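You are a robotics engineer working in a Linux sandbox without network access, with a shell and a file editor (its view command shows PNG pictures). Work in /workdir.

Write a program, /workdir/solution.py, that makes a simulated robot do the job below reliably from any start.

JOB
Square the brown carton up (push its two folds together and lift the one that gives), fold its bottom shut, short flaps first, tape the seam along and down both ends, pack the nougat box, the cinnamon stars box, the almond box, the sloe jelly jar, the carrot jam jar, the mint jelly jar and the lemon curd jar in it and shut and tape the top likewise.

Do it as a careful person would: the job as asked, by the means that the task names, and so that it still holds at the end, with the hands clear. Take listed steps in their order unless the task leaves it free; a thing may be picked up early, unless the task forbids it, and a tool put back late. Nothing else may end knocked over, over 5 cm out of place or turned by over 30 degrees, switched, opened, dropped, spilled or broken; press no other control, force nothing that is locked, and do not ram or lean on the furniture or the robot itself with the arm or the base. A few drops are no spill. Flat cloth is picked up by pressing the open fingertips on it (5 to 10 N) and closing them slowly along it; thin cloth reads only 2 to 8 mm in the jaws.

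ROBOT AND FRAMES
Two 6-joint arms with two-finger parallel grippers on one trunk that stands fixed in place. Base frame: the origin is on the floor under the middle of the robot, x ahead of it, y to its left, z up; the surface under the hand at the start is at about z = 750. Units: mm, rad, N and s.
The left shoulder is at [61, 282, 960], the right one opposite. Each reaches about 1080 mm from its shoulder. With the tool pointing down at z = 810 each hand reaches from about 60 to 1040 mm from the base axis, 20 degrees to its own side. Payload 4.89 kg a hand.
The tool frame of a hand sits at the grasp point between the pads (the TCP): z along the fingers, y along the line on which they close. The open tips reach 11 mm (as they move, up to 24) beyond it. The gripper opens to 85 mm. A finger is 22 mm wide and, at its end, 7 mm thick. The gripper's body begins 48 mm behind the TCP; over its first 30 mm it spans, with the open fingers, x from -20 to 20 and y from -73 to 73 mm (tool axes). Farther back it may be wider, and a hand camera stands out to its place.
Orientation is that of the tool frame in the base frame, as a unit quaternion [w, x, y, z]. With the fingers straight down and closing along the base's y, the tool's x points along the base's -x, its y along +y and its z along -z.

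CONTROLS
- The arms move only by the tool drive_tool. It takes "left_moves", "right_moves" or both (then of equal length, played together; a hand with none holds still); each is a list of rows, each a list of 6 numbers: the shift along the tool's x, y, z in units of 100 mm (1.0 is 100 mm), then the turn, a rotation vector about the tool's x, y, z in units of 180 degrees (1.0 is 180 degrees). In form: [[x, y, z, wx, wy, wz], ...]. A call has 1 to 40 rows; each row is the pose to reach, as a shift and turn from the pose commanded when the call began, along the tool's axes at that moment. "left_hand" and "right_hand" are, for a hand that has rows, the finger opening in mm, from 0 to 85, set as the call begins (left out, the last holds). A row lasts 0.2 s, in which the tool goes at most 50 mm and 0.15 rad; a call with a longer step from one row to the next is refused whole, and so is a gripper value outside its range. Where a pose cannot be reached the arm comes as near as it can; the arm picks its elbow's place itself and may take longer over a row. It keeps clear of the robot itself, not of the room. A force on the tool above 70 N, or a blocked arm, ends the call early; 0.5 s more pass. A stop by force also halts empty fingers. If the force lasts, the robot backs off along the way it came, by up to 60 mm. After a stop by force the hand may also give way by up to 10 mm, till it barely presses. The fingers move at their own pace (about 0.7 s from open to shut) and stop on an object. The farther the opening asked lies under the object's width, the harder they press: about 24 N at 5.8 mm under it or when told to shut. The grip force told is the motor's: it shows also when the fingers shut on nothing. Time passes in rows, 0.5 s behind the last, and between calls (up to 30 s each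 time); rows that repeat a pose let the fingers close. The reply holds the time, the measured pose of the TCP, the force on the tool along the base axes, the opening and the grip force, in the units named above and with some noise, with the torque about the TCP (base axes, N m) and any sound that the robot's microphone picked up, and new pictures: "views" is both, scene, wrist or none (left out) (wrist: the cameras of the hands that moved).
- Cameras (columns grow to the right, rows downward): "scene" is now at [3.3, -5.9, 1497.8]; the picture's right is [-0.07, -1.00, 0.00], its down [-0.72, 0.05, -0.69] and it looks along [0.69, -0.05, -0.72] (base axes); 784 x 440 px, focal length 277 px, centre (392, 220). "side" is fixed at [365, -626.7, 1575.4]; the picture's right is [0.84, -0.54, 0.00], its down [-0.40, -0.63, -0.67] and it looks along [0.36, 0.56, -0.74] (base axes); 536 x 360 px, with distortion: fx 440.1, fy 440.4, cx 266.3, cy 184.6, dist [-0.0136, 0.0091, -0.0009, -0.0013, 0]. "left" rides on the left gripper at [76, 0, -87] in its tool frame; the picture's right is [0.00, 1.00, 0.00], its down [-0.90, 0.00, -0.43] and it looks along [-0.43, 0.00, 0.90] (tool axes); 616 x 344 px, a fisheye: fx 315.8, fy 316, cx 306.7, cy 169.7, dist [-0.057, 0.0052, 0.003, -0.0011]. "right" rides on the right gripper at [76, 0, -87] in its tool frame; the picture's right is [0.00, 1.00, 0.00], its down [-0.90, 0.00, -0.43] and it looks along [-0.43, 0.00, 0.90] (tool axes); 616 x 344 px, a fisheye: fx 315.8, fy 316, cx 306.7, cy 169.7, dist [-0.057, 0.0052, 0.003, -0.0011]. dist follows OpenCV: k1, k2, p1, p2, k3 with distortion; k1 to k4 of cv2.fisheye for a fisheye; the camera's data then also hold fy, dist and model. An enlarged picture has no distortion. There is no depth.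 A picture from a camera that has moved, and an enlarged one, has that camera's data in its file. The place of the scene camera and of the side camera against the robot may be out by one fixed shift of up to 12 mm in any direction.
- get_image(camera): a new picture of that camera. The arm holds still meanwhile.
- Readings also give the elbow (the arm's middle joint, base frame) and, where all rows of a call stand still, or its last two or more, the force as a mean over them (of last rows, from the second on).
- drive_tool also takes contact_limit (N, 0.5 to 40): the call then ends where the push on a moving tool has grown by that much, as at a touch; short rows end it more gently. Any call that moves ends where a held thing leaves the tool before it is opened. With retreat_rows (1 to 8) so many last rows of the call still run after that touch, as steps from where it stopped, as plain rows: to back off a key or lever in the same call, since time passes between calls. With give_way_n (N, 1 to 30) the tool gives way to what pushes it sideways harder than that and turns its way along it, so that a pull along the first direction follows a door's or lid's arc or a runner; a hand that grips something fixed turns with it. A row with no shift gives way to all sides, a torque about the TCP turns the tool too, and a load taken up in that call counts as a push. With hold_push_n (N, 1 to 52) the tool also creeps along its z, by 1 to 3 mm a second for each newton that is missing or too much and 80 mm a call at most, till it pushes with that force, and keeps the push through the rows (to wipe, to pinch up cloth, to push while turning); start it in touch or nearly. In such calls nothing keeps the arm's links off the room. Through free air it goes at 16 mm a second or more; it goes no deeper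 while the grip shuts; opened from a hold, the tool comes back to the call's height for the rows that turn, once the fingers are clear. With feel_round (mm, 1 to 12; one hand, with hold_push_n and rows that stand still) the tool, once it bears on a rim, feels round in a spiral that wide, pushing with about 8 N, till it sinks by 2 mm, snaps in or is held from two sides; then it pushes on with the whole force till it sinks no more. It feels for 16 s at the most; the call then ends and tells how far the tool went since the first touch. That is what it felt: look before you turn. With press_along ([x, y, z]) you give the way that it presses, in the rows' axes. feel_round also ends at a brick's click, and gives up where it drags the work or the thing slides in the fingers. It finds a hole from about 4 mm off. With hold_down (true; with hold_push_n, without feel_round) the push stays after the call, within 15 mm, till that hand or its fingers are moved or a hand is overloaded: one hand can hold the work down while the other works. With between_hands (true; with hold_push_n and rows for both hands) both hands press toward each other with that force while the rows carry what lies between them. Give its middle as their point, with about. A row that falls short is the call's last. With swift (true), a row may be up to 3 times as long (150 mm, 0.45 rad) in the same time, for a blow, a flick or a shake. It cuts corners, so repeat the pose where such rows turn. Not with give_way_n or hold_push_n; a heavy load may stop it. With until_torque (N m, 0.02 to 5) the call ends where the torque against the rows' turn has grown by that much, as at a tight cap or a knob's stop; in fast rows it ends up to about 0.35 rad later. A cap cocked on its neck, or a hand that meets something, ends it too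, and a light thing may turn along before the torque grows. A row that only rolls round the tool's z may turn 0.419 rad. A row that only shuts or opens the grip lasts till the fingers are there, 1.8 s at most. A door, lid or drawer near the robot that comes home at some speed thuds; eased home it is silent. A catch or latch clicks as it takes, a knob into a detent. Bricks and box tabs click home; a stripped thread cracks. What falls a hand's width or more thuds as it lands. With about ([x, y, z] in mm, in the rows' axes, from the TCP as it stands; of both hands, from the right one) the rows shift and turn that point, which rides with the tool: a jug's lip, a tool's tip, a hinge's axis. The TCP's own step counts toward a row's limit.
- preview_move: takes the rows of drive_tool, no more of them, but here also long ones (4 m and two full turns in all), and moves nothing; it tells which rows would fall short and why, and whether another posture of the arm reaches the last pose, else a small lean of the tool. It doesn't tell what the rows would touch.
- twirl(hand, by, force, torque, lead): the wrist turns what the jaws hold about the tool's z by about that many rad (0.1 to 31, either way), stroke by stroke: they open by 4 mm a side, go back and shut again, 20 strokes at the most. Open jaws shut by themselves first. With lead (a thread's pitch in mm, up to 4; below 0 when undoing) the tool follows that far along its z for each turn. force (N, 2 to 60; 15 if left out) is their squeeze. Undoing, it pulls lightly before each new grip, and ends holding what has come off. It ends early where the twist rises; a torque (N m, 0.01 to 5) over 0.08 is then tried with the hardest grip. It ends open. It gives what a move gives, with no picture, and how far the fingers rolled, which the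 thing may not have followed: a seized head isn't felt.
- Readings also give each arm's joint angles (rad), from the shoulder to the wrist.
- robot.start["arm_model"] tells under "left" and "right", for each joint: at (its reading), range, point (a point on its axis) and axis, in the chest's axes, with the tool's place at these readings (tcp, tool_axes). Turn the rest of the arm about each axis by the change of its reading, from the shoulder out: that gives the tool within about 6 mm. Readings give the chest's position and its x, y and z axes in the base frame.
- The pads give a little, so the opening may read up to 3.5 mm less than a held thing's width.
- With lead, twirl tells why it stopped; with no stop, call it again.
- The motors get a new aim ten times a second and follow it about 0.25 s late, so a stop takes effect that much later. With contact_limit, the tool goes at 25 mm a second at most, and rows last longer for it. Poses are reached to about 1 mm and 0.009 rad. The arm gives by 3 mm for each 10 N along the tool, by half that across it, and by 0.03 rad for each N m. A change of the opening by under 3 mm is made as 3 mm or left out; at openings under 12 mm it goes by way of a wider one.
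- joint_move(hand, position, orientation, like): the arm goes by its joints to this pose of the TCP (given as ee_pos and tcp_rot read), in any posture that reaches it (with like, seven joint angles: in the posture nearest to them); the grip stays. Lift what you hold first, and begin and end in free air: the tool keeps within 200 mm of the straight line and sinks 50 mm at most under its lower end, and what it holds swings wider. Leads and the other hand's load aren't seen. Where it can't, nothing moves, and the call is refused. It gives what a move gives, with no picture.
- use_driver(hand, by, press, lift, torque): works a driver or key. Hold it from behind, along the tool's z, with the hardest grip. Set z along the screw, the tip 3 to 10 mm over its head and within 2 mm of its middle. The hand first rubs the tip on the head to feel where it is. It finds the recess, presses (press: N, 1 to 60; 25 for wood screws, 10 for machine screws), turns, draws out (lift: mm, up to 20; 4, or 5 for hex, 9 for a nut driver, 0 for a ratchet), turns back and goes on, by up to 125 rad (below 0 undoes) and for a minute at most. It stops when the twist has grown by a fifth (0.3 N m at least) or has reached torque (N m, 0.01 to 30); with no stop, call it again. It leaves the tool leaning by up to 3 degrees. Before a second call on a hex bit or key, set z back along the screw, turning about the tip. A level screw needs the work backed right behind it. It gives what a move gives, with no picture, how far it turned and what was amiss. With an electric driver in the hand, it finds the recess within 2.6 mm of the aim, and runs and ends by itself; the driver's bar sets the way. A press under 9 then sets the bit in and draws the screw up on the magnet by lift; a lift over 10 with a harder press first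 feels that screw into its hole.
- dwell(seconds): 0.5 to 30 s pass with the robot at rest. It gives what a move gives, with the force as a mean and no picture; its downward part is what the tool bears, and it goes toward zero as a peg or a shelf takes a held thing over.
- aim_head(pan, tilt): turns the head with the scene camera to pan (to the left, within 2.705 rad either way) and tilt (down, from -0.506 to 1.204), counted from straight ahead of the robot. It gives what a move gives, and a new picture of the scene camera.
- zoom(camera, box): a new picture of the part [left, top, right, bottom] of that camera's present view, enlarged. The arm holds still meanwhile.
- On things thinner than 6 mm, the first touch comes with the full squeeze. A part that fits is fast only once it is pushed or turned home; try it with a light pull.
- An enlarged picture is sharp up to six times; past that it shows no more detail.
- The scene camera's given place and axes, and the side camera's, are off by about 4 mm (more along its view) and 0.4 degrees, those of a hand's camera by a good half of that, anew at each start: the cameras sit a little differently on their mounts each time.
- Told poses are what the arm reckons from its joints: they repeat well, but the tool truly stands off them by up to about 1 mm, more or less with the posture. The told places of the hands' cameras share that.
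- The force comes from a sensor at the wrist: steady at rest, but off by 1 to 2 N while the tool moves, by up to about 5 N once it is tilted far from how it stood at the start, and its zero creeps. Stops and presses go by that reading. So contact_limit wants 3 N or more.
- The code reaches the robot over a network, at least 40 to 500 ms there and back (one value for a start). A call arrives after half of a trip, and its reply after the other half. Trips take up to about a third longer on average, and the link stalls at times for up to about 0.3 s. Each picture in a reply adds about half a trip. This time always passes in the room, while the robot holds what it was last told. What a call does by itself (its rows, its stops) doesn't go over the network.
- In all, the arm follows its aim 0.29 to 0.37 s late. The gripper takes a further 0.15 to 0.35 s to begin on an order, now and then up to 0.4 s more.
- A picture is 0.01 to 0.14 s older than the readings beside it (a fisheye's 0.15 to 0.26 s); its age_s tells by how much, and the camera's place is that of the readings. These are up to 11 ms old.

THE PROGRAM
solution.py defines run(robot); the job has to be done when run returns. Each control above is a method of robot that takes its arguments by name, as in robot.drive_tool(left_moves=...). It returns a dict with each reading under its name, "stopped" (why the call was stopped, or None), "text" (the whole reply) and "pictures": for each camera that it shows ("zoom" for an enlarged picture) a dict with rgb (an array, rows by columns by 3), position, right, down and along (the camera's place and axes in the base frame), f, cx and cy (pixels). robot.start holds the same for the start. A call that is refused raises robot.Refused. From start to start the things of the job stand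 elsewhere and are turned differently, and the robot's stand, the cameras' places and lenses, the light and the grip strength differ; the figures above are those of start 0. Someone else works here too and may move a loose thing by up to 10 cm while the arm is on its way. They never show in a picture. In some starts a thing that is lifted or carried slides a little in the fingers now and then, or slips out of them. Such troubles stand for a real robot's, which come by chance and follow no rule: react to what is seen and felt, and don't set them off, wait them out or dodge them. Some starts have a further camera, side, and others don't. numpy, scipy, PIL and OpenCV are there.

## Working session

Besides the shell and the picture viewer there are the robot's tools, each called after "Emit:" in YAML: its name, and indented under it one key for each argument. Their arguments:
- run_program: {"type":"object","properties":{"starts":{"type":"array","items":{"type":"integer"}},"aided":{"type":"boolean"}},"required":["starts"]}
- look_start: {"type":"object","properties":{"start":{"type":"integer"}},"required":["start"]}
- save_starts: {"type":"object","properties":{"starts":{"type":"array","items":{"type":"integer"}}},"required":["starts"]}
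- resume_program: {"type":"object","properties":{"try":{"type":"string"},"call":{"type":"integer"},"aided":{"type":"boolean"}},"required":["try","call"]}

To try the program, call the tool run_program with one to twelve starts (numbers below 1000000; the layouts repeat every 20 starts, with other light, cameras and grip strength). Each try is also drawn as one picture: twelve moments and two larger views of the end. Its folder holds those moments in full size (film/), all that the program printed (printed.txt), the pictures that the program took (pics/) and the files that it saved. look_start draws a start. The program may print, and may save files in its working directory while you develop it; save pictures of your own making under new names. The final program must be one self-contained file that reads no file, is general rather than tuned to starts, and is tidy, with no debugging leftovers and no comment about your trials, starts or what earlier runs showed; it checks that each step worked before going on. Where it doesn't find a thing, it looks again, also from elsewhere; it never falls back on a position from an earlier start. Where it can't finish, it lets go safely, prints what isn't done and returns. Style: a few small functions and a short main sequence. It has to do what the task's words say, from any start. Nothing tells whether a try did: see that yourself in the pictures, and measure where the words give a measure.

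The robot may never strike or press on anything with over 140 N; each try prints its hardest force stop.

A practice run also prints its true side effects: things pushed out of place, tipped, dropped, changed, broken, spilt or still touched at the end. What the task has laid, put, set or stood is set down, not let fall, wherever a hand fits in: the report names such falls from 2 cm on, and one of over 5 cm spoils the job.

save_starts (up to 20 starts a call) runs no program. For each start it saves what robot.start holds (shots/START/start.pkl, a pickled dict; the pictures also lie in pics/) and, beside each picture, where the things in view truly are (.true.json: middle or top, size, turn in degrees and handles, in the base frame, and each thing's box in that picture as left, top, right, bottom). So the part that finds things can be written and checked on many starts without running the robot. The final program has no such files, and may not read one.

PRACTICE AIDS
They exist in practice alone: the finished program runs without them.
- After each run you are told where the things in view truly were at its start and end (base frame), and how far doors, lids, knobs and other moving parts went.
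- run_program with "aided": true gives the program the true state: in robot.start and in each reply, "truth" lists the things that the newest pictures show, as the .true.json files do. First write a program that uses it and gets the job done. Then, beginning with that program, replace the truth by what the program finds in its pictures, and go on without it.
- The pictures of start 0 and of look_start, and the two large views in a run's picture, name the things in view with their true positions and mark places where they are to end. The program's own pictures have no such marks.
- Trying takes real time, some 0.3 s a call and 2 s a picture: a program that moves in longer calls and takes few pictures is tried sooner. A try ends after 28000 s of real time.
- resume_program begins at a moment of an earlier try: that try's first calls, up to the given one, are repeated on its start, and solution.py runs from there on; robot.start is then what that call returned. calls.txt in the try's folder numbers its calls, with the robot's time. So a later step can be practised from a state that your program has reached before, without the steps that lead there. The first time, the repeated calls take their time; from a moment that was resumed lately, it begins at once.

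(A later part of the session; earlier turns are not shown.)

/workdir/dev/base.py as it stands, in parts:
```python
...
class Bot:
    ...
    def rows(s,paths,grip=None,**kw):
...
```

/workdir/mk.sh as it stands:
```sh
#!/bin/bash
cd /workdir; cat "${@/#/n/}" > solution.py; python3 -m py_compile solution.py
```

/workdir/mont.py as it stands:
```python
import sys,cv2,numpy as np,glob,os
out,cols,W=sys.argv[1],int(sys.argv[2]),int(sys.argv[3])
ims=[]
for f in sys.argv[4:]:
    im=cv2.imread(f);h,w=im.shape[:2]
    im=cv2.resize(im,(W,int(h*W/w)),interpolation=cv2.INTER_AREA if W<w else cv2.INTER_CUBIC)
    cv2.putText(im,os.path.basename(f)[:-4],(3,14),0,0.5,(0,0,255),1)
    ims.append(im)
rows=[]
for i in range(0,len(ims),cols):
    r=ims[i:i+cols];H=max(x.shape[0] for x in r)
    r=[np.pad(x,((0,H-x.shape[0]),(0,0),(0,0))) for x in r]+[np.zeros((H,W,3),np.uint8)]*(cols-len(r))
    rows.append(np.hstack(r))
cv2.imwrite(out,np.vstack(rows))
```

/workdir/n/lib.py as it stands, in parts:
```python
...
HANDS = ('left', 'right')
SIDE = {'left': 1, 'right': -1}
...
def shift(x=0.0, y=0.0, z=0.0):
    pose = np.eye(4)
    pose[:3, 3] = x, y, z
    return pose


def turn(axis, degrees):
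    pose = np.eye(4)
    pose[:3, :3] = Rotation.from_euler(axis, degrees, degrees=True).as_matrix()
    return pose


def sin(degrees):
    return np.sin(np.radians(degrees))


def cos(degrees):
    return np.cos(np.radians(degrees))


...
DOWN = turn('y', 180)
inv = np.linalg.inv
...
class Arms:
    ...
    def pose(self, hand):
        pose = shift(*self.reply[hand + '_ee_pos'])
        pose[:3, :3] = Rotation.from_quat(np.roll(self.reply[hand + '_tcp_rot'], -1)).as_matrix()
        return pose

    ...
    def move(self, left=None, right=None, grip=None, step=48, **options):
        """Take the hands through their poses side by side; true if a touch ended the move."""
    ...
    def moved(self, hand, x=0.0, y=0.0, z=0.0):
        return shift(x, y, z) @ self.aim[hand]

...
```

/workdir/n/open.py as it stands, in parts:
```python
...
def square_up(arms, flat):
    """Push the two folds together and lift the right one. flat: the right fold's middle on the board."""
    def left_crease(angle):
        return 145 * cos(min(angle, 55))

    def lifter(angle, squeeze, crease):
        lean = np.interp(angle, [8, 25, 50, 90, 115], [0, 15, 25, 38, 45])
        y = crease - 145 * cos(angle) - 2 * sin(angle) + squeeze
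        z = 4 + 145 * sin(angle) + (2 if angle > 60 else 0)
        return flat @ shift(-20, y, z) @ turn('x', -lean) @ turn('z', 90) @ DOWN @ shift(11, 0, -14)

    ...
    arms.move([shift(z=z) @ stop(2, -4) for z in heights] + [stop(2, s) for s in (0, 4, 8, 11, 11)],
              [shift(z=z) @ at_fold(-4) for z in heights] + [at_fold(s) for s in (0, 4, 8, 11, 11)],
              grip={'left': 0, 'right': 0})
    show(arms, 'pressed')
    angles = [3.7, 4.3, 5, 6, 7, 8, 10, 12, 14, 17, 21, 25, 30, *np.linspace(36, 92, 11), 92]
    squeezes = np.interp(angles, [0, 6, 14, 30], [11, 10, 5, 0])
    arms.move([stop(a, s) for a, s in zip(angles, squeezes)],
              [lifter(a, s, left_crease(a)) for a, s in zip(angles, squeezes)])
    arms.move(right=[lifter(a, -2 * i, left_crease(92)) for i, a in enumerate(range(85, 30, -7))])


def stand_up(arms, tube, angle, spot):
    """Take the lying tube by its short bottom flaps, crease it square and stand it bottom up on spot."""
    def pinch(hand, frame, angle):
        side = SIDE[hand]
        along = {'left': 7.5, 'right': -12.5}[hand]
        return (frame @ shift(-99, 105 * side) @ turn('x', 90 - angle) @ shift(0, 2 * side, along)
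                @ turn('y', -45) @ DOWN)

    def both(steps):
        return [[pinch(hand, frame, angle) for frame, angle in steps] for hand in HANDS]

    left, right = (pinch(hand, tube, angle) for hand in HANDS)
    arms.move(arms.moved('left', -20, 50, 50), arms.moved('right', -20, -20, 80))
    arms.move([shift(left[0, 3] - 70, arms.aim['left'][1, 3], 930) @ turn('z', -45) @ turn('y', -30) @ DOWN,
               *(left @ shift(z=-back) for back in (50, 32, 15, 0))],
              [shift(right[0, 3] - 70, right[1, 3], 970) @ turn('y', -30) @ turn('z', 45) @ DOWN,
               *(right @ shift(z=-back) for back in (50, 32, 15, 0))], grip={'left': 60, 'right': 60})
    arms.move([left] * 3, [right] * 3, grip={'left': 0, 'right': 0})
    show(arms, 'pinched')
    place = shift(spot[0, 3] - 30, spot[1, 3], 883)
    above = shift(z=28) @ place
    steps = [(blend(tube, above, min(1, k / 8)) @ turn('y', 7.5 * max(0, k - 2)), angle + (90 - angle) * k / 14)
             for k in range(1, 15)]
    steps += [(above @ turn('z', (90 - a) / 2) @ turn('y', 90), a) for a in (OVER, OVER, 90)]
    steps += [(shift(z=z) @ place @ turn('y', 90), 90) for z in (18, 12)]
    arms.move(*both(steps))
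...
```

View /workdir/v/a.png

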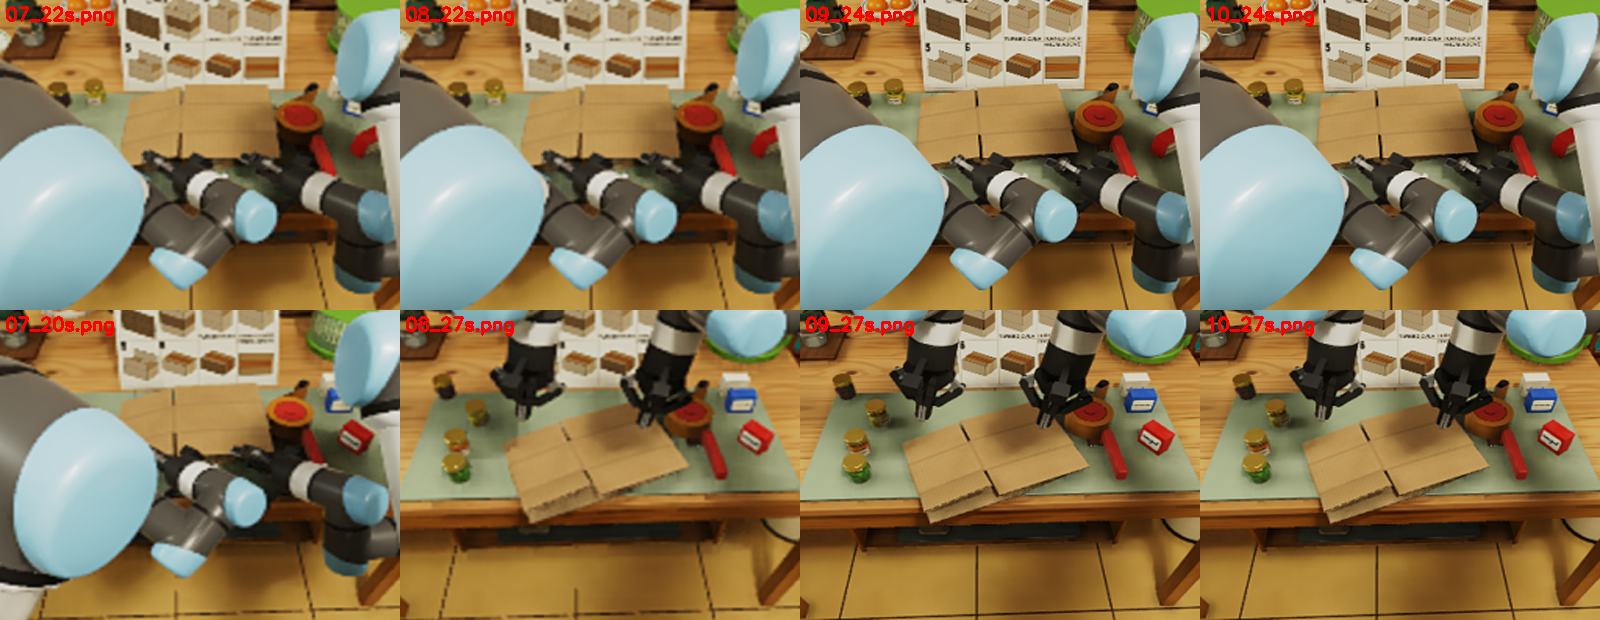

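```bash
cd /workdir; cat > clr.py <<'E'
"clearance of the hand spheres to carton panels along recorded rows"
import numpy as np
exec(open('/workdir/n/lib.py').read())
def panels(frame,angle=90,bot=(0,0,0,0),top=(0,0,0,0)):
    "frame: tube centre, x toward the top end, y along the long walls. order: left short, right short, upper long, lower long"
    out={}
    W={'ls':shift(0,105,0)@turn('x',90-angle)@turn('x',-90),'rs':shift(0,-105,0)@turn('x',90-angle)@turn('x',90),
       'ul':shift(0,-72.5*cos(angle),72.5*sin(angle)),'ll':shift(0,72.5*cos(angle),-72.5*sin(angle))@turn('x',180)}
    for i,(k,P) in enumerate(W.items()):
        P=frame@P@shift(z=2);hw,hl=(72.5,44) if 's' in k else (105,48)
        out[k]=(P,np.array([hl,hw,2]))
        out[k+'B']=(P@shift(-hl)@turn('y',-bot[i])@shift(-37),np.array([37,hw-1,2]))
        out[k+'T']=(P@shift(hl)@turn('y',top[i])@shift(37),np.array([37,hw-1,2]))
    return out
def handpts(w):
    "surface points of the gripper, tool frame"
    e=13*(w/85)**2;y=w/2;P=[]
    def box(x0,x1,y0,y1,z0,z1,n=3): P.extend((a,b,c) for a in np.linspace(x0,x1,n) for b in np.linspace(y0,y1,n) for c in np.linspace(z0,z1,n+1))
    for s in(1,-1):
        for z,t in((24,7),(14,9),(0,11),(-13,14)): box(-11,11,s*y,s*(y+t),z-e,z-e,3)
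        a=np.array([y+28,-30-e*.3]);b=np.array([62+13*w/85,-63-27*w/85])
        for f in np.linspace(0,1,6): q=a+(b-a)*f;box(-14,14,s*(q[0]-12),s*q[0],q[1],q[1],3)
        box(-12,12,s*(y+5),s*(y+21),-21-e*.6,-21-e*.6)
    box(-19,19,-40,40,-100,-48,4)
    P.extend((39*np.cos(t),39*np.sin(t),z) for t in np.arange(0,6.28,.4) for z in range(-200,-100,14))
    box(-58,-31,-14,14,-126,-85)
    C=turn('y',-25.5)
    P.extend((shift(76,0,-87)@C@[a,b,c,1])[:3] for a in(-14,0,14) for b in(-17,0,17) for c in(0,-14,-28))
    return np.unique(np.array(P,float).round(1),axis=0)
def clear(pose,w,PN):
    H=handpts(w);X=np.c_[H,np.ones(len(H))]@pose.T;best=(1e9,)
    for k,(P,half) in PN.items():
        d=np.abs((X@inv(P).T)[:,:3])-half;d=np.linalg.norm(np.maximum(d,0),axis=1)+np.minimum(d.max(1),0)
        i=d.argmin()
        if d[i]<best[0]: best=(round(float(d[i]),1),k,H[i].tolist())
    return best
E
cat > t1.py <<'E'
exec(open('/workdir/clr.py').read());exec(open('/workdir/n/open.py').read())
show=st=lambda *a:0
class A(Arms):
    def __init__(s): s.aim={h:shift(500,300*SIDE[h],1100)@DOWN for h in HANDS};s.w={h:85 for h in HANDS};s.PN=None;s.n=0
    def drive(s,rows,**o):
        s.n+=1
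        for h,P in rows.items():
            s.w[h]=o.get(h+'_hand',s.w[h]);s.aim[h]=P[-1]
            if s.PN and s.n<s.last:
                for i,p in enumerate(P):
                    c=clear(p,s.w[h],s.PN)
                    if c[0]<20: print(s.n,h,i,p[:3,3].round(),c)
a=A();square_up(a,shift(655,-113,762));tube=shift(655,79-72.5*cos(36),766+72.5*sin(36));a.PN=panels(tube,36);a.last=a.n+3
stand_up(a,tube,36,shift(605,45,762))
E
python3 t1.py
```

```text
5 left 15 [511. 136. 861.] (15.1, 'lsB', [-11.0, -37.0, 17.5])
5 left 16 [514. 121. 853.] (7.2, 'lsB', [-11.0, -30.0, 17.5])
5 left 17 [517. 107. 844.] (14.1, 'lsB', [-11.0, -30.0, 17.5])
5 left 20 [545. 112. 821.] (13.1, 'llB', [11.0, -37.0, 17.5])
5 left 21 [556. 120. 815.] (6.0, 'ulB', [-44.5, -14.0, -85.0])
5 right 13 [505. -91. 888.] (12.2, 'ulB', [0.0, -37.0, 17.5])
5 right 14 [508. -94. 875.] (-1.2, 'ulB', [-11.0, -37.0, 17.5])
5 right 15 [511. -97. 861.] (2.0, 'rsB', [-11.0, -37.0, 17.5])
5 right 16 [514. -99. 848.] (1.6, 'rsB', [-11.0, -30.0, 17.5])
5 right 17 [ 517. -102.  834.] (-1.6, 'ulB', [-11.0, 30.0, 17.5])
5 right 18 [ 521. -104.  820.] (-0.7, 'ulB', [-11.0, 39.0, 7.5])
5 right 19 [533. -94. 813.] (-1.8, 'ulB', [-11.0, 41.0, -6.5])
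5 right 20 [545. -84. 806.] (-1.1, 'ulB', [-11.0, 44.0, -19.5])
5 right 21 [556. -76. 800.] (-0.3, 'ulB', [0.0, 52.0, -31.9])
```

```bash
cd /workdir; python3 - <<'E'
s=open('n/open.py').read()
a=s.index("    left, right = (pinch(hand");b=s.index("    arms.move([left] * 3")
s=s[:a]+'''    def approach(hand, start):
        return [start] + [pinch(hand, tube @ shift(-back), angle, rise) for back, rise in
                          ((46, 45), (42, 14), (42, 10), (28, 6), (12, 2), (0, 0))]

    left, right = (pinch(hand, tube, angle) for hand in HANDS)
    arms.move(approach('left', shift(left[0, 3] - 70, left[1, 3] + 120, 930) @ turn('z', -45) @ turn('y', -30) @ DOWN),
              approach('right', shift(right[0, 3] - 70, right[1, 3] - 60, 970) @ turn('y', -30) @ turn('z', 45) @ DOWN),
              grip={'left': 44, 'right': 44})
'''+s[b:]
s=s.replace("def pinch(hand, frame, angle):","def pinch(hand, frame, angle, rise=0):").replace("{'left': 7.5, 'right': -12.5}[hand]","{'left': 2, 'right': -14}[hand] + rise")
s=s.replace("    arms.move(right=[lifter(a, -2 * i, left_crease(92)) for i, a in enumerate(range(85, 30, -7))])\n","""    arms.move(right=[lifter(a, -2 * i, left_crease(92)) for i, a in enumerate(range(85, 30, -7))])
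    arms.move(arms.moved('left', -20, 30, 90), arms.moved('right', -20, -20, 80))
""")
open('n/open.py','w').write(s)
E
sed -i 's/a.last=a.n+3/a.last=a.n+2/' t1.py; python3 t1.py;./mk.sh lib.py dbg.py open.py shut.py x1.py; for s in 4 14 3 5 18; do echo == $s; python3 fake.py $s 2>&1 | grep -E '!!|Error|File|^time'; done
```

```text
5 left 16 [506. 117. 855.] (12.8, 'lsB', [-11.0, -22.0, 20.5])
5 left 17 [508. 103. 846.] (11.0, 'lsB', [-11.0, -22.0, 20.5])
5 left 20 [514. 117. 817.] (19.2, 'llB', [11.0, -29.0, 20.5])
5 left 21 [528. 120. 815.] (12.4, 'llB', [11.0, -29.0, 20.5])
5 left 22 [544. 123. 813.] (9.8, 'ulB', [-58.0, -14.0, -85.0])
5 left 23 [556. 125. 811.] (4.3, 'ulB', [-58.0, -14.0, -85.0])
5 right 13 [ 499. -122.  891.] (18.8, 'ulB', [0.0, -29.0, 20.5])
5 right 14 [ 501. -119.  878.] (6.0, 'ulB', [-11.0, -29.0, 20.5])
5 right 15 [ 503. -117.  865.] (6.7, 'ulB', [-11.0, -22.0, 20.5])
5 right 16 [ 506. -115.  852.] (7.7, 'rsB', [-11.0, -22.0, 20.5])
5 right 17 [ 508. -113.  838.] (4.5, 'ulB', [-11.0, 25.5, 20.5])
5 right 18 [ 510. -111.  825.] (6.5, 'ulB', [-11.0, 29.0, 20.5])
5 right 19 [514. -86. 807.] (17.9, 'ulB', [-11.0, 33.0, -3.5])
5 right 20 [514. -83. 805.] (19.5, 'ulB', [-11.0, 33.0, -3.5])
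5 right 21 [528. -79. 802.] (12.2, 'ulB', [-11.0, 36.0, -16.5])
5 right 22 [544. -76. 800.] (1.0, 'ulB', [-14.0, 44.0, -31.0])
5 right 23 [556. -75. 799.] (-1.8, 'ulB', [-14.0, 44.0, -31.0])
== 4
  !! near call 1 {'r-roll': (-4, 15)}
  !! near call 2 {'r-roll': (8, 10)}
  !! near call 5 {'r-board': (6, 23)}
  !! near call 6 {'r-board': (6, 0)}
time 123.50000000000003 calls 53
== 14
  !! near call 1 {'r-roll': (-4, 15)}
  !! near call 2 {'r-roll': (8, 10), 'l-carrot jam jar': (-5, 24)}
  !! near call 3 {'l-carrot jam jar': (-5, 7)}
  !! near call 5 {'r-board': (6, 23)}
  !! near call 6 {'r-board': (6, 0)}
time 126.10000000000001 calls 55
== 3
  !! near call 1 {'r-roll': (-4, 15)}
  !! near call 2 {'r-roll': (8, 10)}
  !! REACH call 5 {'right': (18, False, array([0.19, 1.06, 2.65, 4.79, 1.13, 0.88]))}
  !! near call 5 {'r-trunk': (-18, 18), 'r-board': (6, 23)}
  !! near call 6 {'r-board': (6, 0)}
time 123.50000000000003 calls 53
== 5
  !! near call 1 {'r-roll': (-4, 16)}
  !! near call 2 {'r-roll': (8, 10), 'l-carrot jam jar': (-4, 24)}
  !! near call 3 {'l-carrot jam jar': (-4, 7)}
  !! REACH call 5 {'right': (21, False, array([0.09, 1.14, 2.61, 4.82, 1.04, 0.82]))}
  !! near call 5 {'r-trunk': (-23, 19), 'r-board': (6, 23)}
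  !! near call 6 {'r-board': (6, 0)}
time 123.50000000000003 calls 53
== 18
  !! near call 1 {'r-roll': (-4, 15)}
  !! near call 2 {'r-roll': (8, 10)}
  !! REACH call 5 {'right': (18, False, array([0.25, 1.04, 2.63, 4.77, 1.18, 0.91]))}
  !! near call 5 {'r-trunk': (-20, 18), 'r-board': (6, 23)}
  !! near call 6 {'r-board': (6, 0)}
time 123.50000000000003 calls 53
```

```bash
cd /workdir; sed -i 's/shift(-99, 105 \* side)/shift(-103, 105 * side)/; s/((46, 45), (42, 14), (42, 10), (28, 6), (12, 2), (0, 0))/((46, 45), (42, 14), (40, 10), (26, 6), (12, 2), (0, 0))/' n/open.py; python3 t1.py | tail -8;./mk.sh lib.py dbg.py open.py shut.py x1.py; for s in 4 14; do echo == $s; python3 fake.py $s 2>&1 | grep -E '!!|Error|File|^time'; done
```

```text
5 right 14 [ 497. -119.  878.] (9.6, 'ulB', [-11.0, -29.0, 20.5])
5 right 15 [ 499. -117.  865.] (10.1, 'ulB', [-11.0, -22.0, 20.5])
5 right 16 [ 502. -115.  852.] (11.7, 'rsB', [-11.0, -22.0, 20.5])
5 right 17 [ 504. -113.  838.] (8.4, 'ulB', [-11.0, 22.0, 20.5])
5 right 18 [ 506. -111.  825.] (8.0, 'ulB', [-11.0, 29.0, 20.5])
5 right 21 [526. -79. 802.] (13.7, 'ulB', [-11.0, 36.0, -16.5])
5 right 22 [540. -76. 800.] (2.1, 'ulB', [-12.0, 43.0, -23.1])
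5 right 23 [552. -75. 799.] (-1.8, 'ulB', [-14.0, 44.0, -31.0])
== 4
  !! near call 1 {'r-roll': (-4, 15)}
  !! near call 2 {'r-roll': (8, 10)}
  !! near call 5 {'r-board': (6, 23)}
  !! near call 6 {'r-board': (6, 0)}
time 123.50000000000003 calls 53
== 14
  !! near call 1 {'r-roll': (-4, 15)}
  !! near call 2 {'r-roll': (8, 10), 'l-carrot jam jar': (-5, 24)}
  !! near call 3 {'l-carrot jam jar': (-5, 7)}
  !! near call 5 {'r-board': (6, 23)}
  !! near call 6 {'r-board': (6, 0)}
time 126.10000000000001 calls 55
```

Emit:
run_program:
  starts: [4,14]
  aided: true

```text
start 4: the program ran to its end; ended at 90 s after 38 calls; force stops 0; side effects: none; picture: runs/019_start4/film.png
truly, at the start (base frame, mm): nougat box middle [575.0, -384.0, 792.0], turned 121.0 degrees; brown carton inside top [563.0, 87.0, 838.0], turned -90.0 degrees; cinnamon stars box middle [703.0, -401.0, 792.0], turned -118.0 degrees; almond box middle [769.0, -380.0, 792.0], turned -90.0 degrees; sloe jelly jar middle [752.0, 327.0, 794.0], turned -151.0 degrees; carrot jam jar middle [567.0, 358.0, 794.0], turned 178.0 degrees; mint jelly jar middle [667.0, 311.0, 794.0], turned -127.0 degrees; lemon curd jar middle [763.0, 242.0, 794.0], turned -109.0 degrees; red tape gun middle [608.0, -254.0, 791.0], turned 3.0 degrees; brown carton back wall middle [605.0, -58.0, 773.0], turned to 178.0 degrees (shut 90.0, open 0.0); brown carton back top flap middle [690.0, -58.0, 773.0], turned to 0.0 degrees (shut 90.0, open 0.0); brown carton back bottom flap middle [520.0, -58.0, 773.0], turned to 0.0 degrees (shut 90.0, open 0.0); parcel work board middle [615.0, -30.0, 756.0], turned -90.0 degrees; carton leaflet middle [905.0, -30.0, 883.0], turned -90.0 degrees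; brown carton left bottom flap middle [524.0, 120.0, 770.0], turned to 0.0 degrees (shut 90.0, open 0.0); brown carton left wall middle [605.0, 120.0, 770.0], turned to 2.0 degrees (shut 90.0, open 0.0)
truly, at the end (base frame, mm): brown carton middle [605.0, 28.0, 764.0], turned -90.0 degrees; nougat box middle [575.0, -384.0, 792.0], turned 121.0 degrees; brown carton inside top [563.0, 28.0, 838.0], turned -90.0 degrees; cinnamon stars box middle [703.0, -401.0, 792.0], turned -118.0 degrees; almond box middle [769.0, -380.0, 792.0], turned -90.0 degrees; sloe jelly jar middle [752.0, 327.0, 794.0], turned -151.0 degrees; carrot jam jar middle [567.0, 358.0, 794.0], turned 178.0 degrees; mint jelly jar middle [667.0, 311.0, 794.0], turned -127.0 degrees; lemon curd jar middle [763.0, 242.0, 794.0], turned -109.0 degrees; brown carton back bottom flap middle [519.0, -88.0, 854.0], turned to 0.0 degrees (shut 90.0, open 0.0); brown carton back wall middle [604.0, -88.0, 854.0], turned to 143.6 degrees (shut 90.0, open 0.0); brown carton right bottom flap middle [523.0, -136.0, 807.0], turned to -0.0 degrees (shut 90.0, open 0.0); brown carton left bottom flap middle [524.0, 76.0, 810.0], turned to 0.0 degrees (shut 90.0, open 0.0); brown carton left wall middle [605.0, 76.0, 810.0], turned to 36.4 degrees (shut 90.0, open 0.0); brown carton back top flap middle [690.0, -89.0, 854.0], turned to 0.0 degrees (shut 90.0, open 0.0); brown carton front bottom flap middle [520.0, 28.0, 764.0], turned to 0.0 degrees (shut 90.0, open 0.0)
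truly, parts that move: brown carton back wall turns from 90 (shut) to 0 (open) degrees: 178 at the start, 87.1 to 178 on the way, 143.6 at the end; brown carton back top flap turns from 90 (shut) to 0 (open) degrees: 0 at the start, 0 to 0 on the way, 0 at the end; brown carton back bottom flap turns from 90 (shut) to 0 (open) degrees: 0 at the start, 0 to 0 on the way, 0 at the end; brown carton left bottom flap turns from 90 (shut) to 0 (open) degrees: 0 at the start, 0 to 0 on the way, 0 at the end; brown carton left wall turns from 90 (shut) to 0 (open) degrees: 2 at the start, 2 to 92.9 on the way, 36.4 at the end; brown carton left top flap turns from 90 (shut) to 0 (open) degrees: 0 at the start, 0 to 0 on the way, 0 at the end; brown carton front bottom flap turns from 90 (shut) to 0 (open) degrees: 0 at the start, 0 to 0 on the way, 0 at the end; brown carton front top flap turns from 90 (shut) to 0 (open) degrees: 0 at the start, 0 to 0 on the way, 0 at the end
1.3, 33.4, 3.2] w0.0 | R [585.4, -172.9, 788.0] F[-0.4, -33.9, 2.9] w0.0 | 
rel t=15.8 w=134 L [564.5, 185.2, 880.5] F[0.4, -0.3, -0.1] w0.0 | R [564.9, -237.8, 947.7] F[-0.1, 0.4, 0.0] w0.0 | 
      carton[605, 28, 764] y-90 t0 carton inside[563, 28, 838] y-90 t lw=36 red tape gun[608, -254, 791] y3.0 t0 Kw=144
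pinched t=23.7 w=171 L [455.6, 38.7, 838.2] F[0.6, 0.7, -0.2] w0.0 | R [454.6, -162.2, 834.7] F[-0.7, 0.7, -0.1] w0.0 | 
down t=34.5 w=225 L [480.8, 66.3, 1009.9] F[-1.0, -1.1, -0.1] w0.0 | R [461.6, -133.1, 1016.5] F[-0.9, -0.4, -0.2] w0.0 | 
      carton[605, 28, 764] y-90 t0 carton inside[563, 28, 838] y-90 t Kw=144 lw=36
yawed t=46.6 w=278 L [548.7, 109.0, 1116.8] F[-0.3, -0.2, -0.1] w85.2 | R [397.3, -30.3, 1078.0] F[-0.3, 0.0, -0.3] w50.4 | 
      carton[605, 28, 764] y-90 t0 carton inside[563, 28, 838] y-90 t Kw=144 lw=36
standing [604.5 -30.  809. ] -90.0
shorts t=49.4 w=291 L [568.6, -10.2, 1095.7] F[0.5, 1.0, 0.0] w85.2 | R [457.5, 27.9, 1073.1] F[-0.8, -1.3, 0.3] w0.0 | ['right hand out of reach, approached as far as the arm can: row 5 (row 5: the arm would meet the other arm; short by 7.0 mm and 0.052 rad)']
      carton[605, 28, 764] y-90 t0 carton inside[563, 28, 838] y-90 t Kw=144 lw=36
standing [604.5 -30.  809. ] -90.0
long 1 t=61.1 w=338 L [568.6, -10.5, 1095.7] F[-0.3, -0.4, -0.5] w85.2 | R [417.1, -12.1, 1012.5] F[-0.7, 0.7, -0.4] w0.0 | 
      carton[605, 28, 764] y-90 t0 carton inside[563, 28, 838] y-90 t Kw=144 lw=36
long 2 t=68.2 w=369 L [575.0, -2.1, 1119.5] F[-0.7, -0.2, 0.0] w0.0 | R [416.1, -12.2, 1012.4] F[-0.4, 0.7, -0.3] w0.0 | 
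      carton[605, 28, 764] y-90 t0 carton inside[563, 28, 838] y-90 t Kw=144 lw=36
creased t=71.0 w=383 L [629.2, 60.0, 1224.5] F[-0.6, -0.8, -0.3] w0.0 | R [320.7, -85.7, 1099.8] F[-0.4, 1.2, -0.2] w0.0 | 
      carton[605, 28, 764] y-90 t0 carton inside[563, 28, 838] y-90 t Kw=144 lw=36
standing [604.5 -30.  809. ] -90.0
held t=81.1 w=423 L [491.0, 10.5, 1099.7] F[0.9, 1.3, 0.3] w56.4 | R [320.6, -85.6, 1099.9] F[-0.4, 1.4, -0.7] w0.0 | 
      carton[605, 28, 764] y-90 t0 carton inside[563, 28, 838] y-90 t Kw=144 lw=36
gun t=89.1 w=453 L [491.0, 10.5, 1099.9] F[0.9, 0.8, 0.2] w56.4 | R [332.6, -129.3, 1029.9] F[-0.6, 1.1, 0.0] w0.0 | ["right hand out of reach, approached as far as the arm can: row 1 (row 1: the arm would meet the robot's body; short by 37.0 mm and 0.0 rad)"]
      carton[605, 28, 764] y-90 t0 carton inside[563, 28, 838] y-90 t Kw=144 lw=36
standing [604.5 -30.  809. ] -90.0

start 14: the program ran to its end; ended at 50 s after 19 calls; force stops 1, the hardest at 77 N; side effects: pc carton right bottom is still touched; pc carton front bottom is still touched; picture: runs/019_start14/film.png
truly, at the start (base frame, mm): brown carton middle [649.0, 102.0, 764.0], turned -90.0 degrees; nougat box middle [612.0, -365.0, 792.0], turned 34.0 degrees; brown carton inside top [607.0, 102.0, 838.0], turned -90.0 degrees; cinnamon stars box middle [745.0, -366.0, 792.0], turned -90.0 degrees; almond box middle [811.0, -367.0, 792.0], turned -90.0 degrees; sloe jelly jar middle [827.0, 370.0, 794.0], turned 162.0 degrees; carrot jam jar middle [615.0, 295.0, 794.0], turned -74.0 degrees; mint jelly jar middle [539.0, 282.0, 794.0], turned 78.0 degrees; lemon curd jar middle [718.0, 270.0, 794.0], turned -20.0 degrees; red tape gun middle [651.0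, -240.0, 791.0], turned 3.0 degrees; brown carton right bottom flap middle [567.0, -76.0, 766.0], turned to -0.0 degrees (shut 90.0, open 0.0); brown carton left wall middle [649.0, 134.0, 770.0], turned to 2.0 degrees (shut 90.0, open 0.0); brown carton left top flap middle [730.0, 134.0, 770.0], turned to 0.0 degrees (shut 90.0, open 0.0); brown carton back bottom flap middle [563.0, -43.0, 773.0], turned to 0.0 degrees (shut 90.0, open 0.0); brown carton right wall middle [648.0, -76.0, 766.0], turned to 2.0 degrees (shut 90.0, open 0.0); brown carton left bottom flap middle [568.0, 135.0, 770.0], turned to 0.0 degrees (shut 90.0, open 0.0)
truly, at the end (base frame, mm): brown carton middle [629.0, 108.0, 891.0], turned -159.0 degrees; nougat box middle [612.0, -365.0, 792.0], turned 34.0 degrees; brown carton inside top [654.0, 38.0, 933.0], turned -159.0 degrees; cinnamon stars box middle [745.0, -366.0, 792.0], turned -90.0 degrees; almond box middle [811.0, -367.0, 792.0], turned -90.0 degrees; sloe jelly jar middle [827.0, 370.0, 794.0], turned 162.0 degrees; carrot jam jar middle [615.0, 295.0, 794.0], turned -74.0 degrees; mint jelly jar middle [539.0, 282.0, 794.0], turned 78.0 degrees; lemon curd jar middle [718.0, 270.0, 794.0], turned -20.0 degrees; brown carton right bottom flap middle [553.0, -2.0, 964.0], turned to -0.0 degrees (shut 90.0, open 0.0); brown carton front bottom flap middle [624.0, 104.0, 976.0], turned to 1.9 degrees (shut 90.0, open 0.0); brown carton right wall middle [559.0, 0.0, 883.0], turned to 91.3 degrees (shut 90.0, open 0.0); brown carton back bottom flap middle [681.0, -32.0, 976.0], turned to -1.3 degrees (shut 90.0, open 0.0); brown carton right top flap middle [564.0, 2.0, 802.0], turned to -1.2 degrees (shut 90.0, open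 0.0); brown carton back wall middle [687.0, -29.0, 891.0], turned to 88.7 degrees (shut 90.0, open 0.0); brown carton left bottom flap middle [748.0, 75.0, 979.0], turned to 5.6 degrees (shut 90.0, open 0.0)
truly, parts that move: brown carton right bottom flap turns from 90 (shut) to 0 (open) degrees: -0 at the start, -0.5 to 1.5 on the way, -0 at the end; brown carton left wall turns from 90 (shut) to 0 (open) degrees: 2 at the start, 2 to 92.9 on the way, 58.6 at the end; brown carton left top flap turns from 90 (shut) to 0 (open) degrees: 0 at the start, 0 to 0 on the way, 0 at the end; brown carton back bottom flap turns from 90 (shut) to 0 (open) degrees: 0 at the start, -1.4 to 0.1 on the way, -1.3 at the end; brown carton right wall turns from 90 (shut) to 0 (open) degrees: 2 at the start, 2 to 92.9 on the way, 91.3 at the end; brown carton left bottom flap turns from 90 (shut) to 0 (open) degrees: 0 at the start, -5.7 to 5.6 on the way, 5.6 at the end; brown carton back wall turns from 90 (shut) to 0 (open) degrees: 178 at the start, 87.1 to 178 on the way, 88.7 at the end; brown carton front bottom flap turns from 90 (shut) to 0 (open) degrees: 0 at the start, -1.5 to 1.9 on the way, 1.9 at the end
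pressed t=5.2 w=33 L [629.2, 217.1, 788.1] F[-0.9, 32.8, 1.6] w0.0 | R [629.5, -158.0, 788.0] F[-0.8, -31.3, 1.6] w0.0 | 
rel t=14.8 w=126 L [608.8, 199.7, 880.0] F[0.0, -0.7, -0.9] w0.0 | R [609.6, -223.2, 948.2] F[-0.5, -1.2, -1.3] w0.0 | 
      carton[649, 44, 764] y-91 t0 carton inside[607, 44, 838] y-91 t lw=34 red tape gun[651, -240, 791] y3.0 t0 rw=34 Kw=146
pinched t=22.9 w=172 L [545.5, 89.2, 809.3] F[0.8, -0.8, 0.4] w8.0 | R [545.9, -109.6, 798.5] F[-3.2, 3.4, 4.0] w9.9 | 
down t=32.6 w=265 L [571.1, 117.7, 997.8] F[0.6, -0.3, 0.1] w3.4 | R [555.6, -96.4, 999.9] F[1.3, -0.8, 2.6] w3.4 | ["stopped in row 3 (right hand): the force on the tool changed by as much as was asked; the commanded pose now lies on the row's line, as far along as t"]
      carton[495, 11, 883] y-88 t90 carton inside[569, 14, 926] y-88 t lw=88 rw=88 Kw=92
yawed t=42.9 w=340 L [639.1, 159.5, 1090.2] F[-0.1, -0.2, -0.3] w85.1 | R [495.5, 2.3, 1070.0] F[-1.6, 3.1, 0.6] w50.5 | 
      carton[611, 107, 883] y-163 t90 carton inside[633, 36, 926] y-163 t rw=59 Kw=121 lw=59
standing [593.5  35.  883. ] 17.0
FAILED stopped in row 30 (left hand): the force on the tool passed its limit at 77 N (the readings are from after the stop); the commanded pose is now the measured one t=49.7 w=378 L [585.1, 65.7, 973.4] F[0.6, 1.2, 2.5] w85.9 | R [524.5, 7.7, 952.2] F[-3.6, -0.5, -1.6] w0.0 | ['stops so far: 1, the hardest at 77 N', 'stopped in row 30 (left hand): the force on the tool passed its limit at 77 N (the readings are from after the stop); the commanded pose is now the me']
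      carton[630, 108, 891] y-159 t90 carton inside[654, 37, 932] y-159 t fbf=2 rw=91 Kw=89 lbf=6
```

```bash
cd /workdir; for d in 010_start2 010_start3 011_start3 012_start3; do echo == $d; grep -n -i -E 'over|150|120|130' runs/$d/solution.py | head -5 | cut -c1-200; grep -A1 -E '^[a-z]' runs/$d/printed.txt | grep -v '^--' | sed -E 's/ L \[.*//; s/\[[0-9, -]*\]//g' | paste - - | cut -c1-170 | head -12; done; cat runs/019_start14/calls.txt | tr '\n' ';'; python3 mont.py v/a.png 2 700 runs/019_start14/film/{08,09,10,11}*.png
```

```text
== 010_start2
157:    b.go(right=(P[0]+V(0,0,120),None),step=30)
165:    zoom_at(b,'side',V(620,170,780)+o,120)
167:    zoom_at(b,'side',V(620,170,780)+o,120)
186:    b.play({h:[pinch(cu,x,H[h],S[h],ry(90)) for x in(97,104,111,118,125,130,130,130)] for h in H})
187:    st(b,'over');tq(b);tq(b,'left')
upright t=12.9 w=73	touch t=15.0 w=86
     torque [0.06, -0.59, -0.33] 	roll t=17.3 w=101
     torque [0.17, -0.86, -0.23] 	touch t=19.1 w=113
     torque [0.15, -0.9, -0.23] 	roll t=21.7 w=130
     torque [0.13, -1.3, -0.25] 	roll t=24.9 w=154
     torque [0.14, -1.17, -0.28] 	up t=28.4 w=185
      carton y-90 t0 carton inside y-90 t red tape gun y-1.0 t89 h[[327.0, 220.0, 1008.0]] lbf=0 fbf=0 Kbf=0 lw=2 Kw=178	
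== 010_start3
157:    b.go(right=(P[0]+V(0,0,120),None),step=30)
165:    zoom_at(b,'side',V(620,170,780)+o,120)
167:    zoom_at(b,'side',V(620,170,780)+o,120)
186:    b.play({h:[pinch(cu,x,H[h],S[h],ry(90)) for x in(97,104,111,118,125,130,130,130)] for h in H})
187:    st(b,'over');tq(b);tq(b,'left')
pressed t=6.2 w=41	92 t=12.1 w=113
rel t=14.8 w=134	      carton y-90 t0 carton inside y-90 t lw=36 Kw=144
pre t=22.1 w=162	in t=23.7 w=172
pinched t=26.1 w=193	      carton y-88 t1 carton inside y-88 t lbf=-1 rbf=1 fbf=0 Kbf=-0 lw=36 Kw=144
up t=30.4 w=236	      carton y-89 t91 carton inside y-89 t lbf=-0 rbf=6 lw=89 fbf=0 Kbf=-0 Kw=91 ltf=0
over t=33.1 w=261	      carton y-88 t93 carton inside y-88 t rbf=8 fbf=-3 lw=127 rw=127 Kw=53
down t=35.9 w=288	      carton y-89 t90 carton inside y-89 t lbf=2 rbf=5 lw=92 rw=92 fbf=-2 Kw=88
free t=39.7 w=307	      carton y-88 t90 carton inside y-88 t lbf=1 rbf=1 fbf=-2 Kbf=-0 lw=81 Kw=99 ltf=0
== 011_start3
174:    b.go(**{h:(b.cmd[h][0]+Z*130+u*s*30,None) for h,s in ends.items()},step=30)
211:    b.go(right=gunat(c,psi,-210,950,100));b.go(right=gunat(c,psi,-150,885,100),hold=1);say(b,'ready')
state t=40.2 w=284	      carton y-88 t90 carton inside y-88 t lbf=1 rbf=1 fbf=-2 Kbf=-0 lw=81 rw=81 Kw=99
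short in t=47.7 w=330	      carton y-89 t90 carton inside y-89 t lbf=129 rbf=135 rw=87 lw=87 fbf=-1 Kbf=-2 Kw=93
short out t=49.8 w=345	      carton y-89 t90 carton inside y-89 t lbf=68 rbf=84 Kbf=-2 fbf=-1 rw=87 lw=87 Kw=93
state t=49.8 w=350	      carton y-89 t90 carton inside y-89 t lbf=68 rbf=84 Kbf=-2 fbf=-1 lw=87 Kw=93 ltf=0
long in t=54.6 w=374	      carton y-97 t90 carton inside y-97 t fbf=-0 Kbf=1 lbf=68 rbf=71 Kw=93 lw=87 rw=87
== 012_start3
174:    b.go(**{h:(b.cmd[h][0]+Z*130+u*s*30,None) for h,s in ends.items()},step=30)
244:    b.go(right=gunat(c,psi,-210,950,100));b.go(right=gunat(c,psi,-150,885,100),hold=1);say(b,'ready')
state t=40.2 w=4	      carton y-88 t90 carton inside y-88 t lbf=1 rbf=1 fbf=-2 Kbf=-0 lw=81 rw=81 Kw=99
shorts t=48.0 w=51	      carton y-85 t90 carton inside y-85 t rbf=102 fbf=-2 rw=92 lbf=86 Kbf=-0 Kw=88 lw=92
long 15 t=55.9 w=111	      carton y-85 t90 carton inside y-85 t Kbf=7 fbf=-2 rbf=86 lbf=86 rw=92 Kw=88 lw=92
long 1 t=58.7 w=132	      carton y-98 t90 carton inside y-98 t Kbf=3 rbf=86 lbf=86 Kw=88 fbf=-1 rw=92 lw=92
long 2 t=66.0 w=176	      carton y-108 t92 carton inside y-108 t Kbf=3 fbf=4 Kw=90 lbf=50 rbf=54 lw=90 rw=90
1 5.2 s drive_tool;2 11.0 s drive_tool;3 13.4 s drive_tool;4 14.8 s drive_tool;5 15.0 s get_image;6 20.7 s drive_tool;7 22.9 s drive_tool;8 31.5 s drive_tool;9 32.6 s drive_tool;10 32.8 s get_image;11 34.9 s drive_tool;12 36.3 s drive_tool;13 39.9 s drive_tool;14 41.7 s drive_tool;15 42.9 s drive_tool;16 43.0 s get_image;17 49.7 s drive_tool;18 49.8 s get_image;19 50.0 s zoom;
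```

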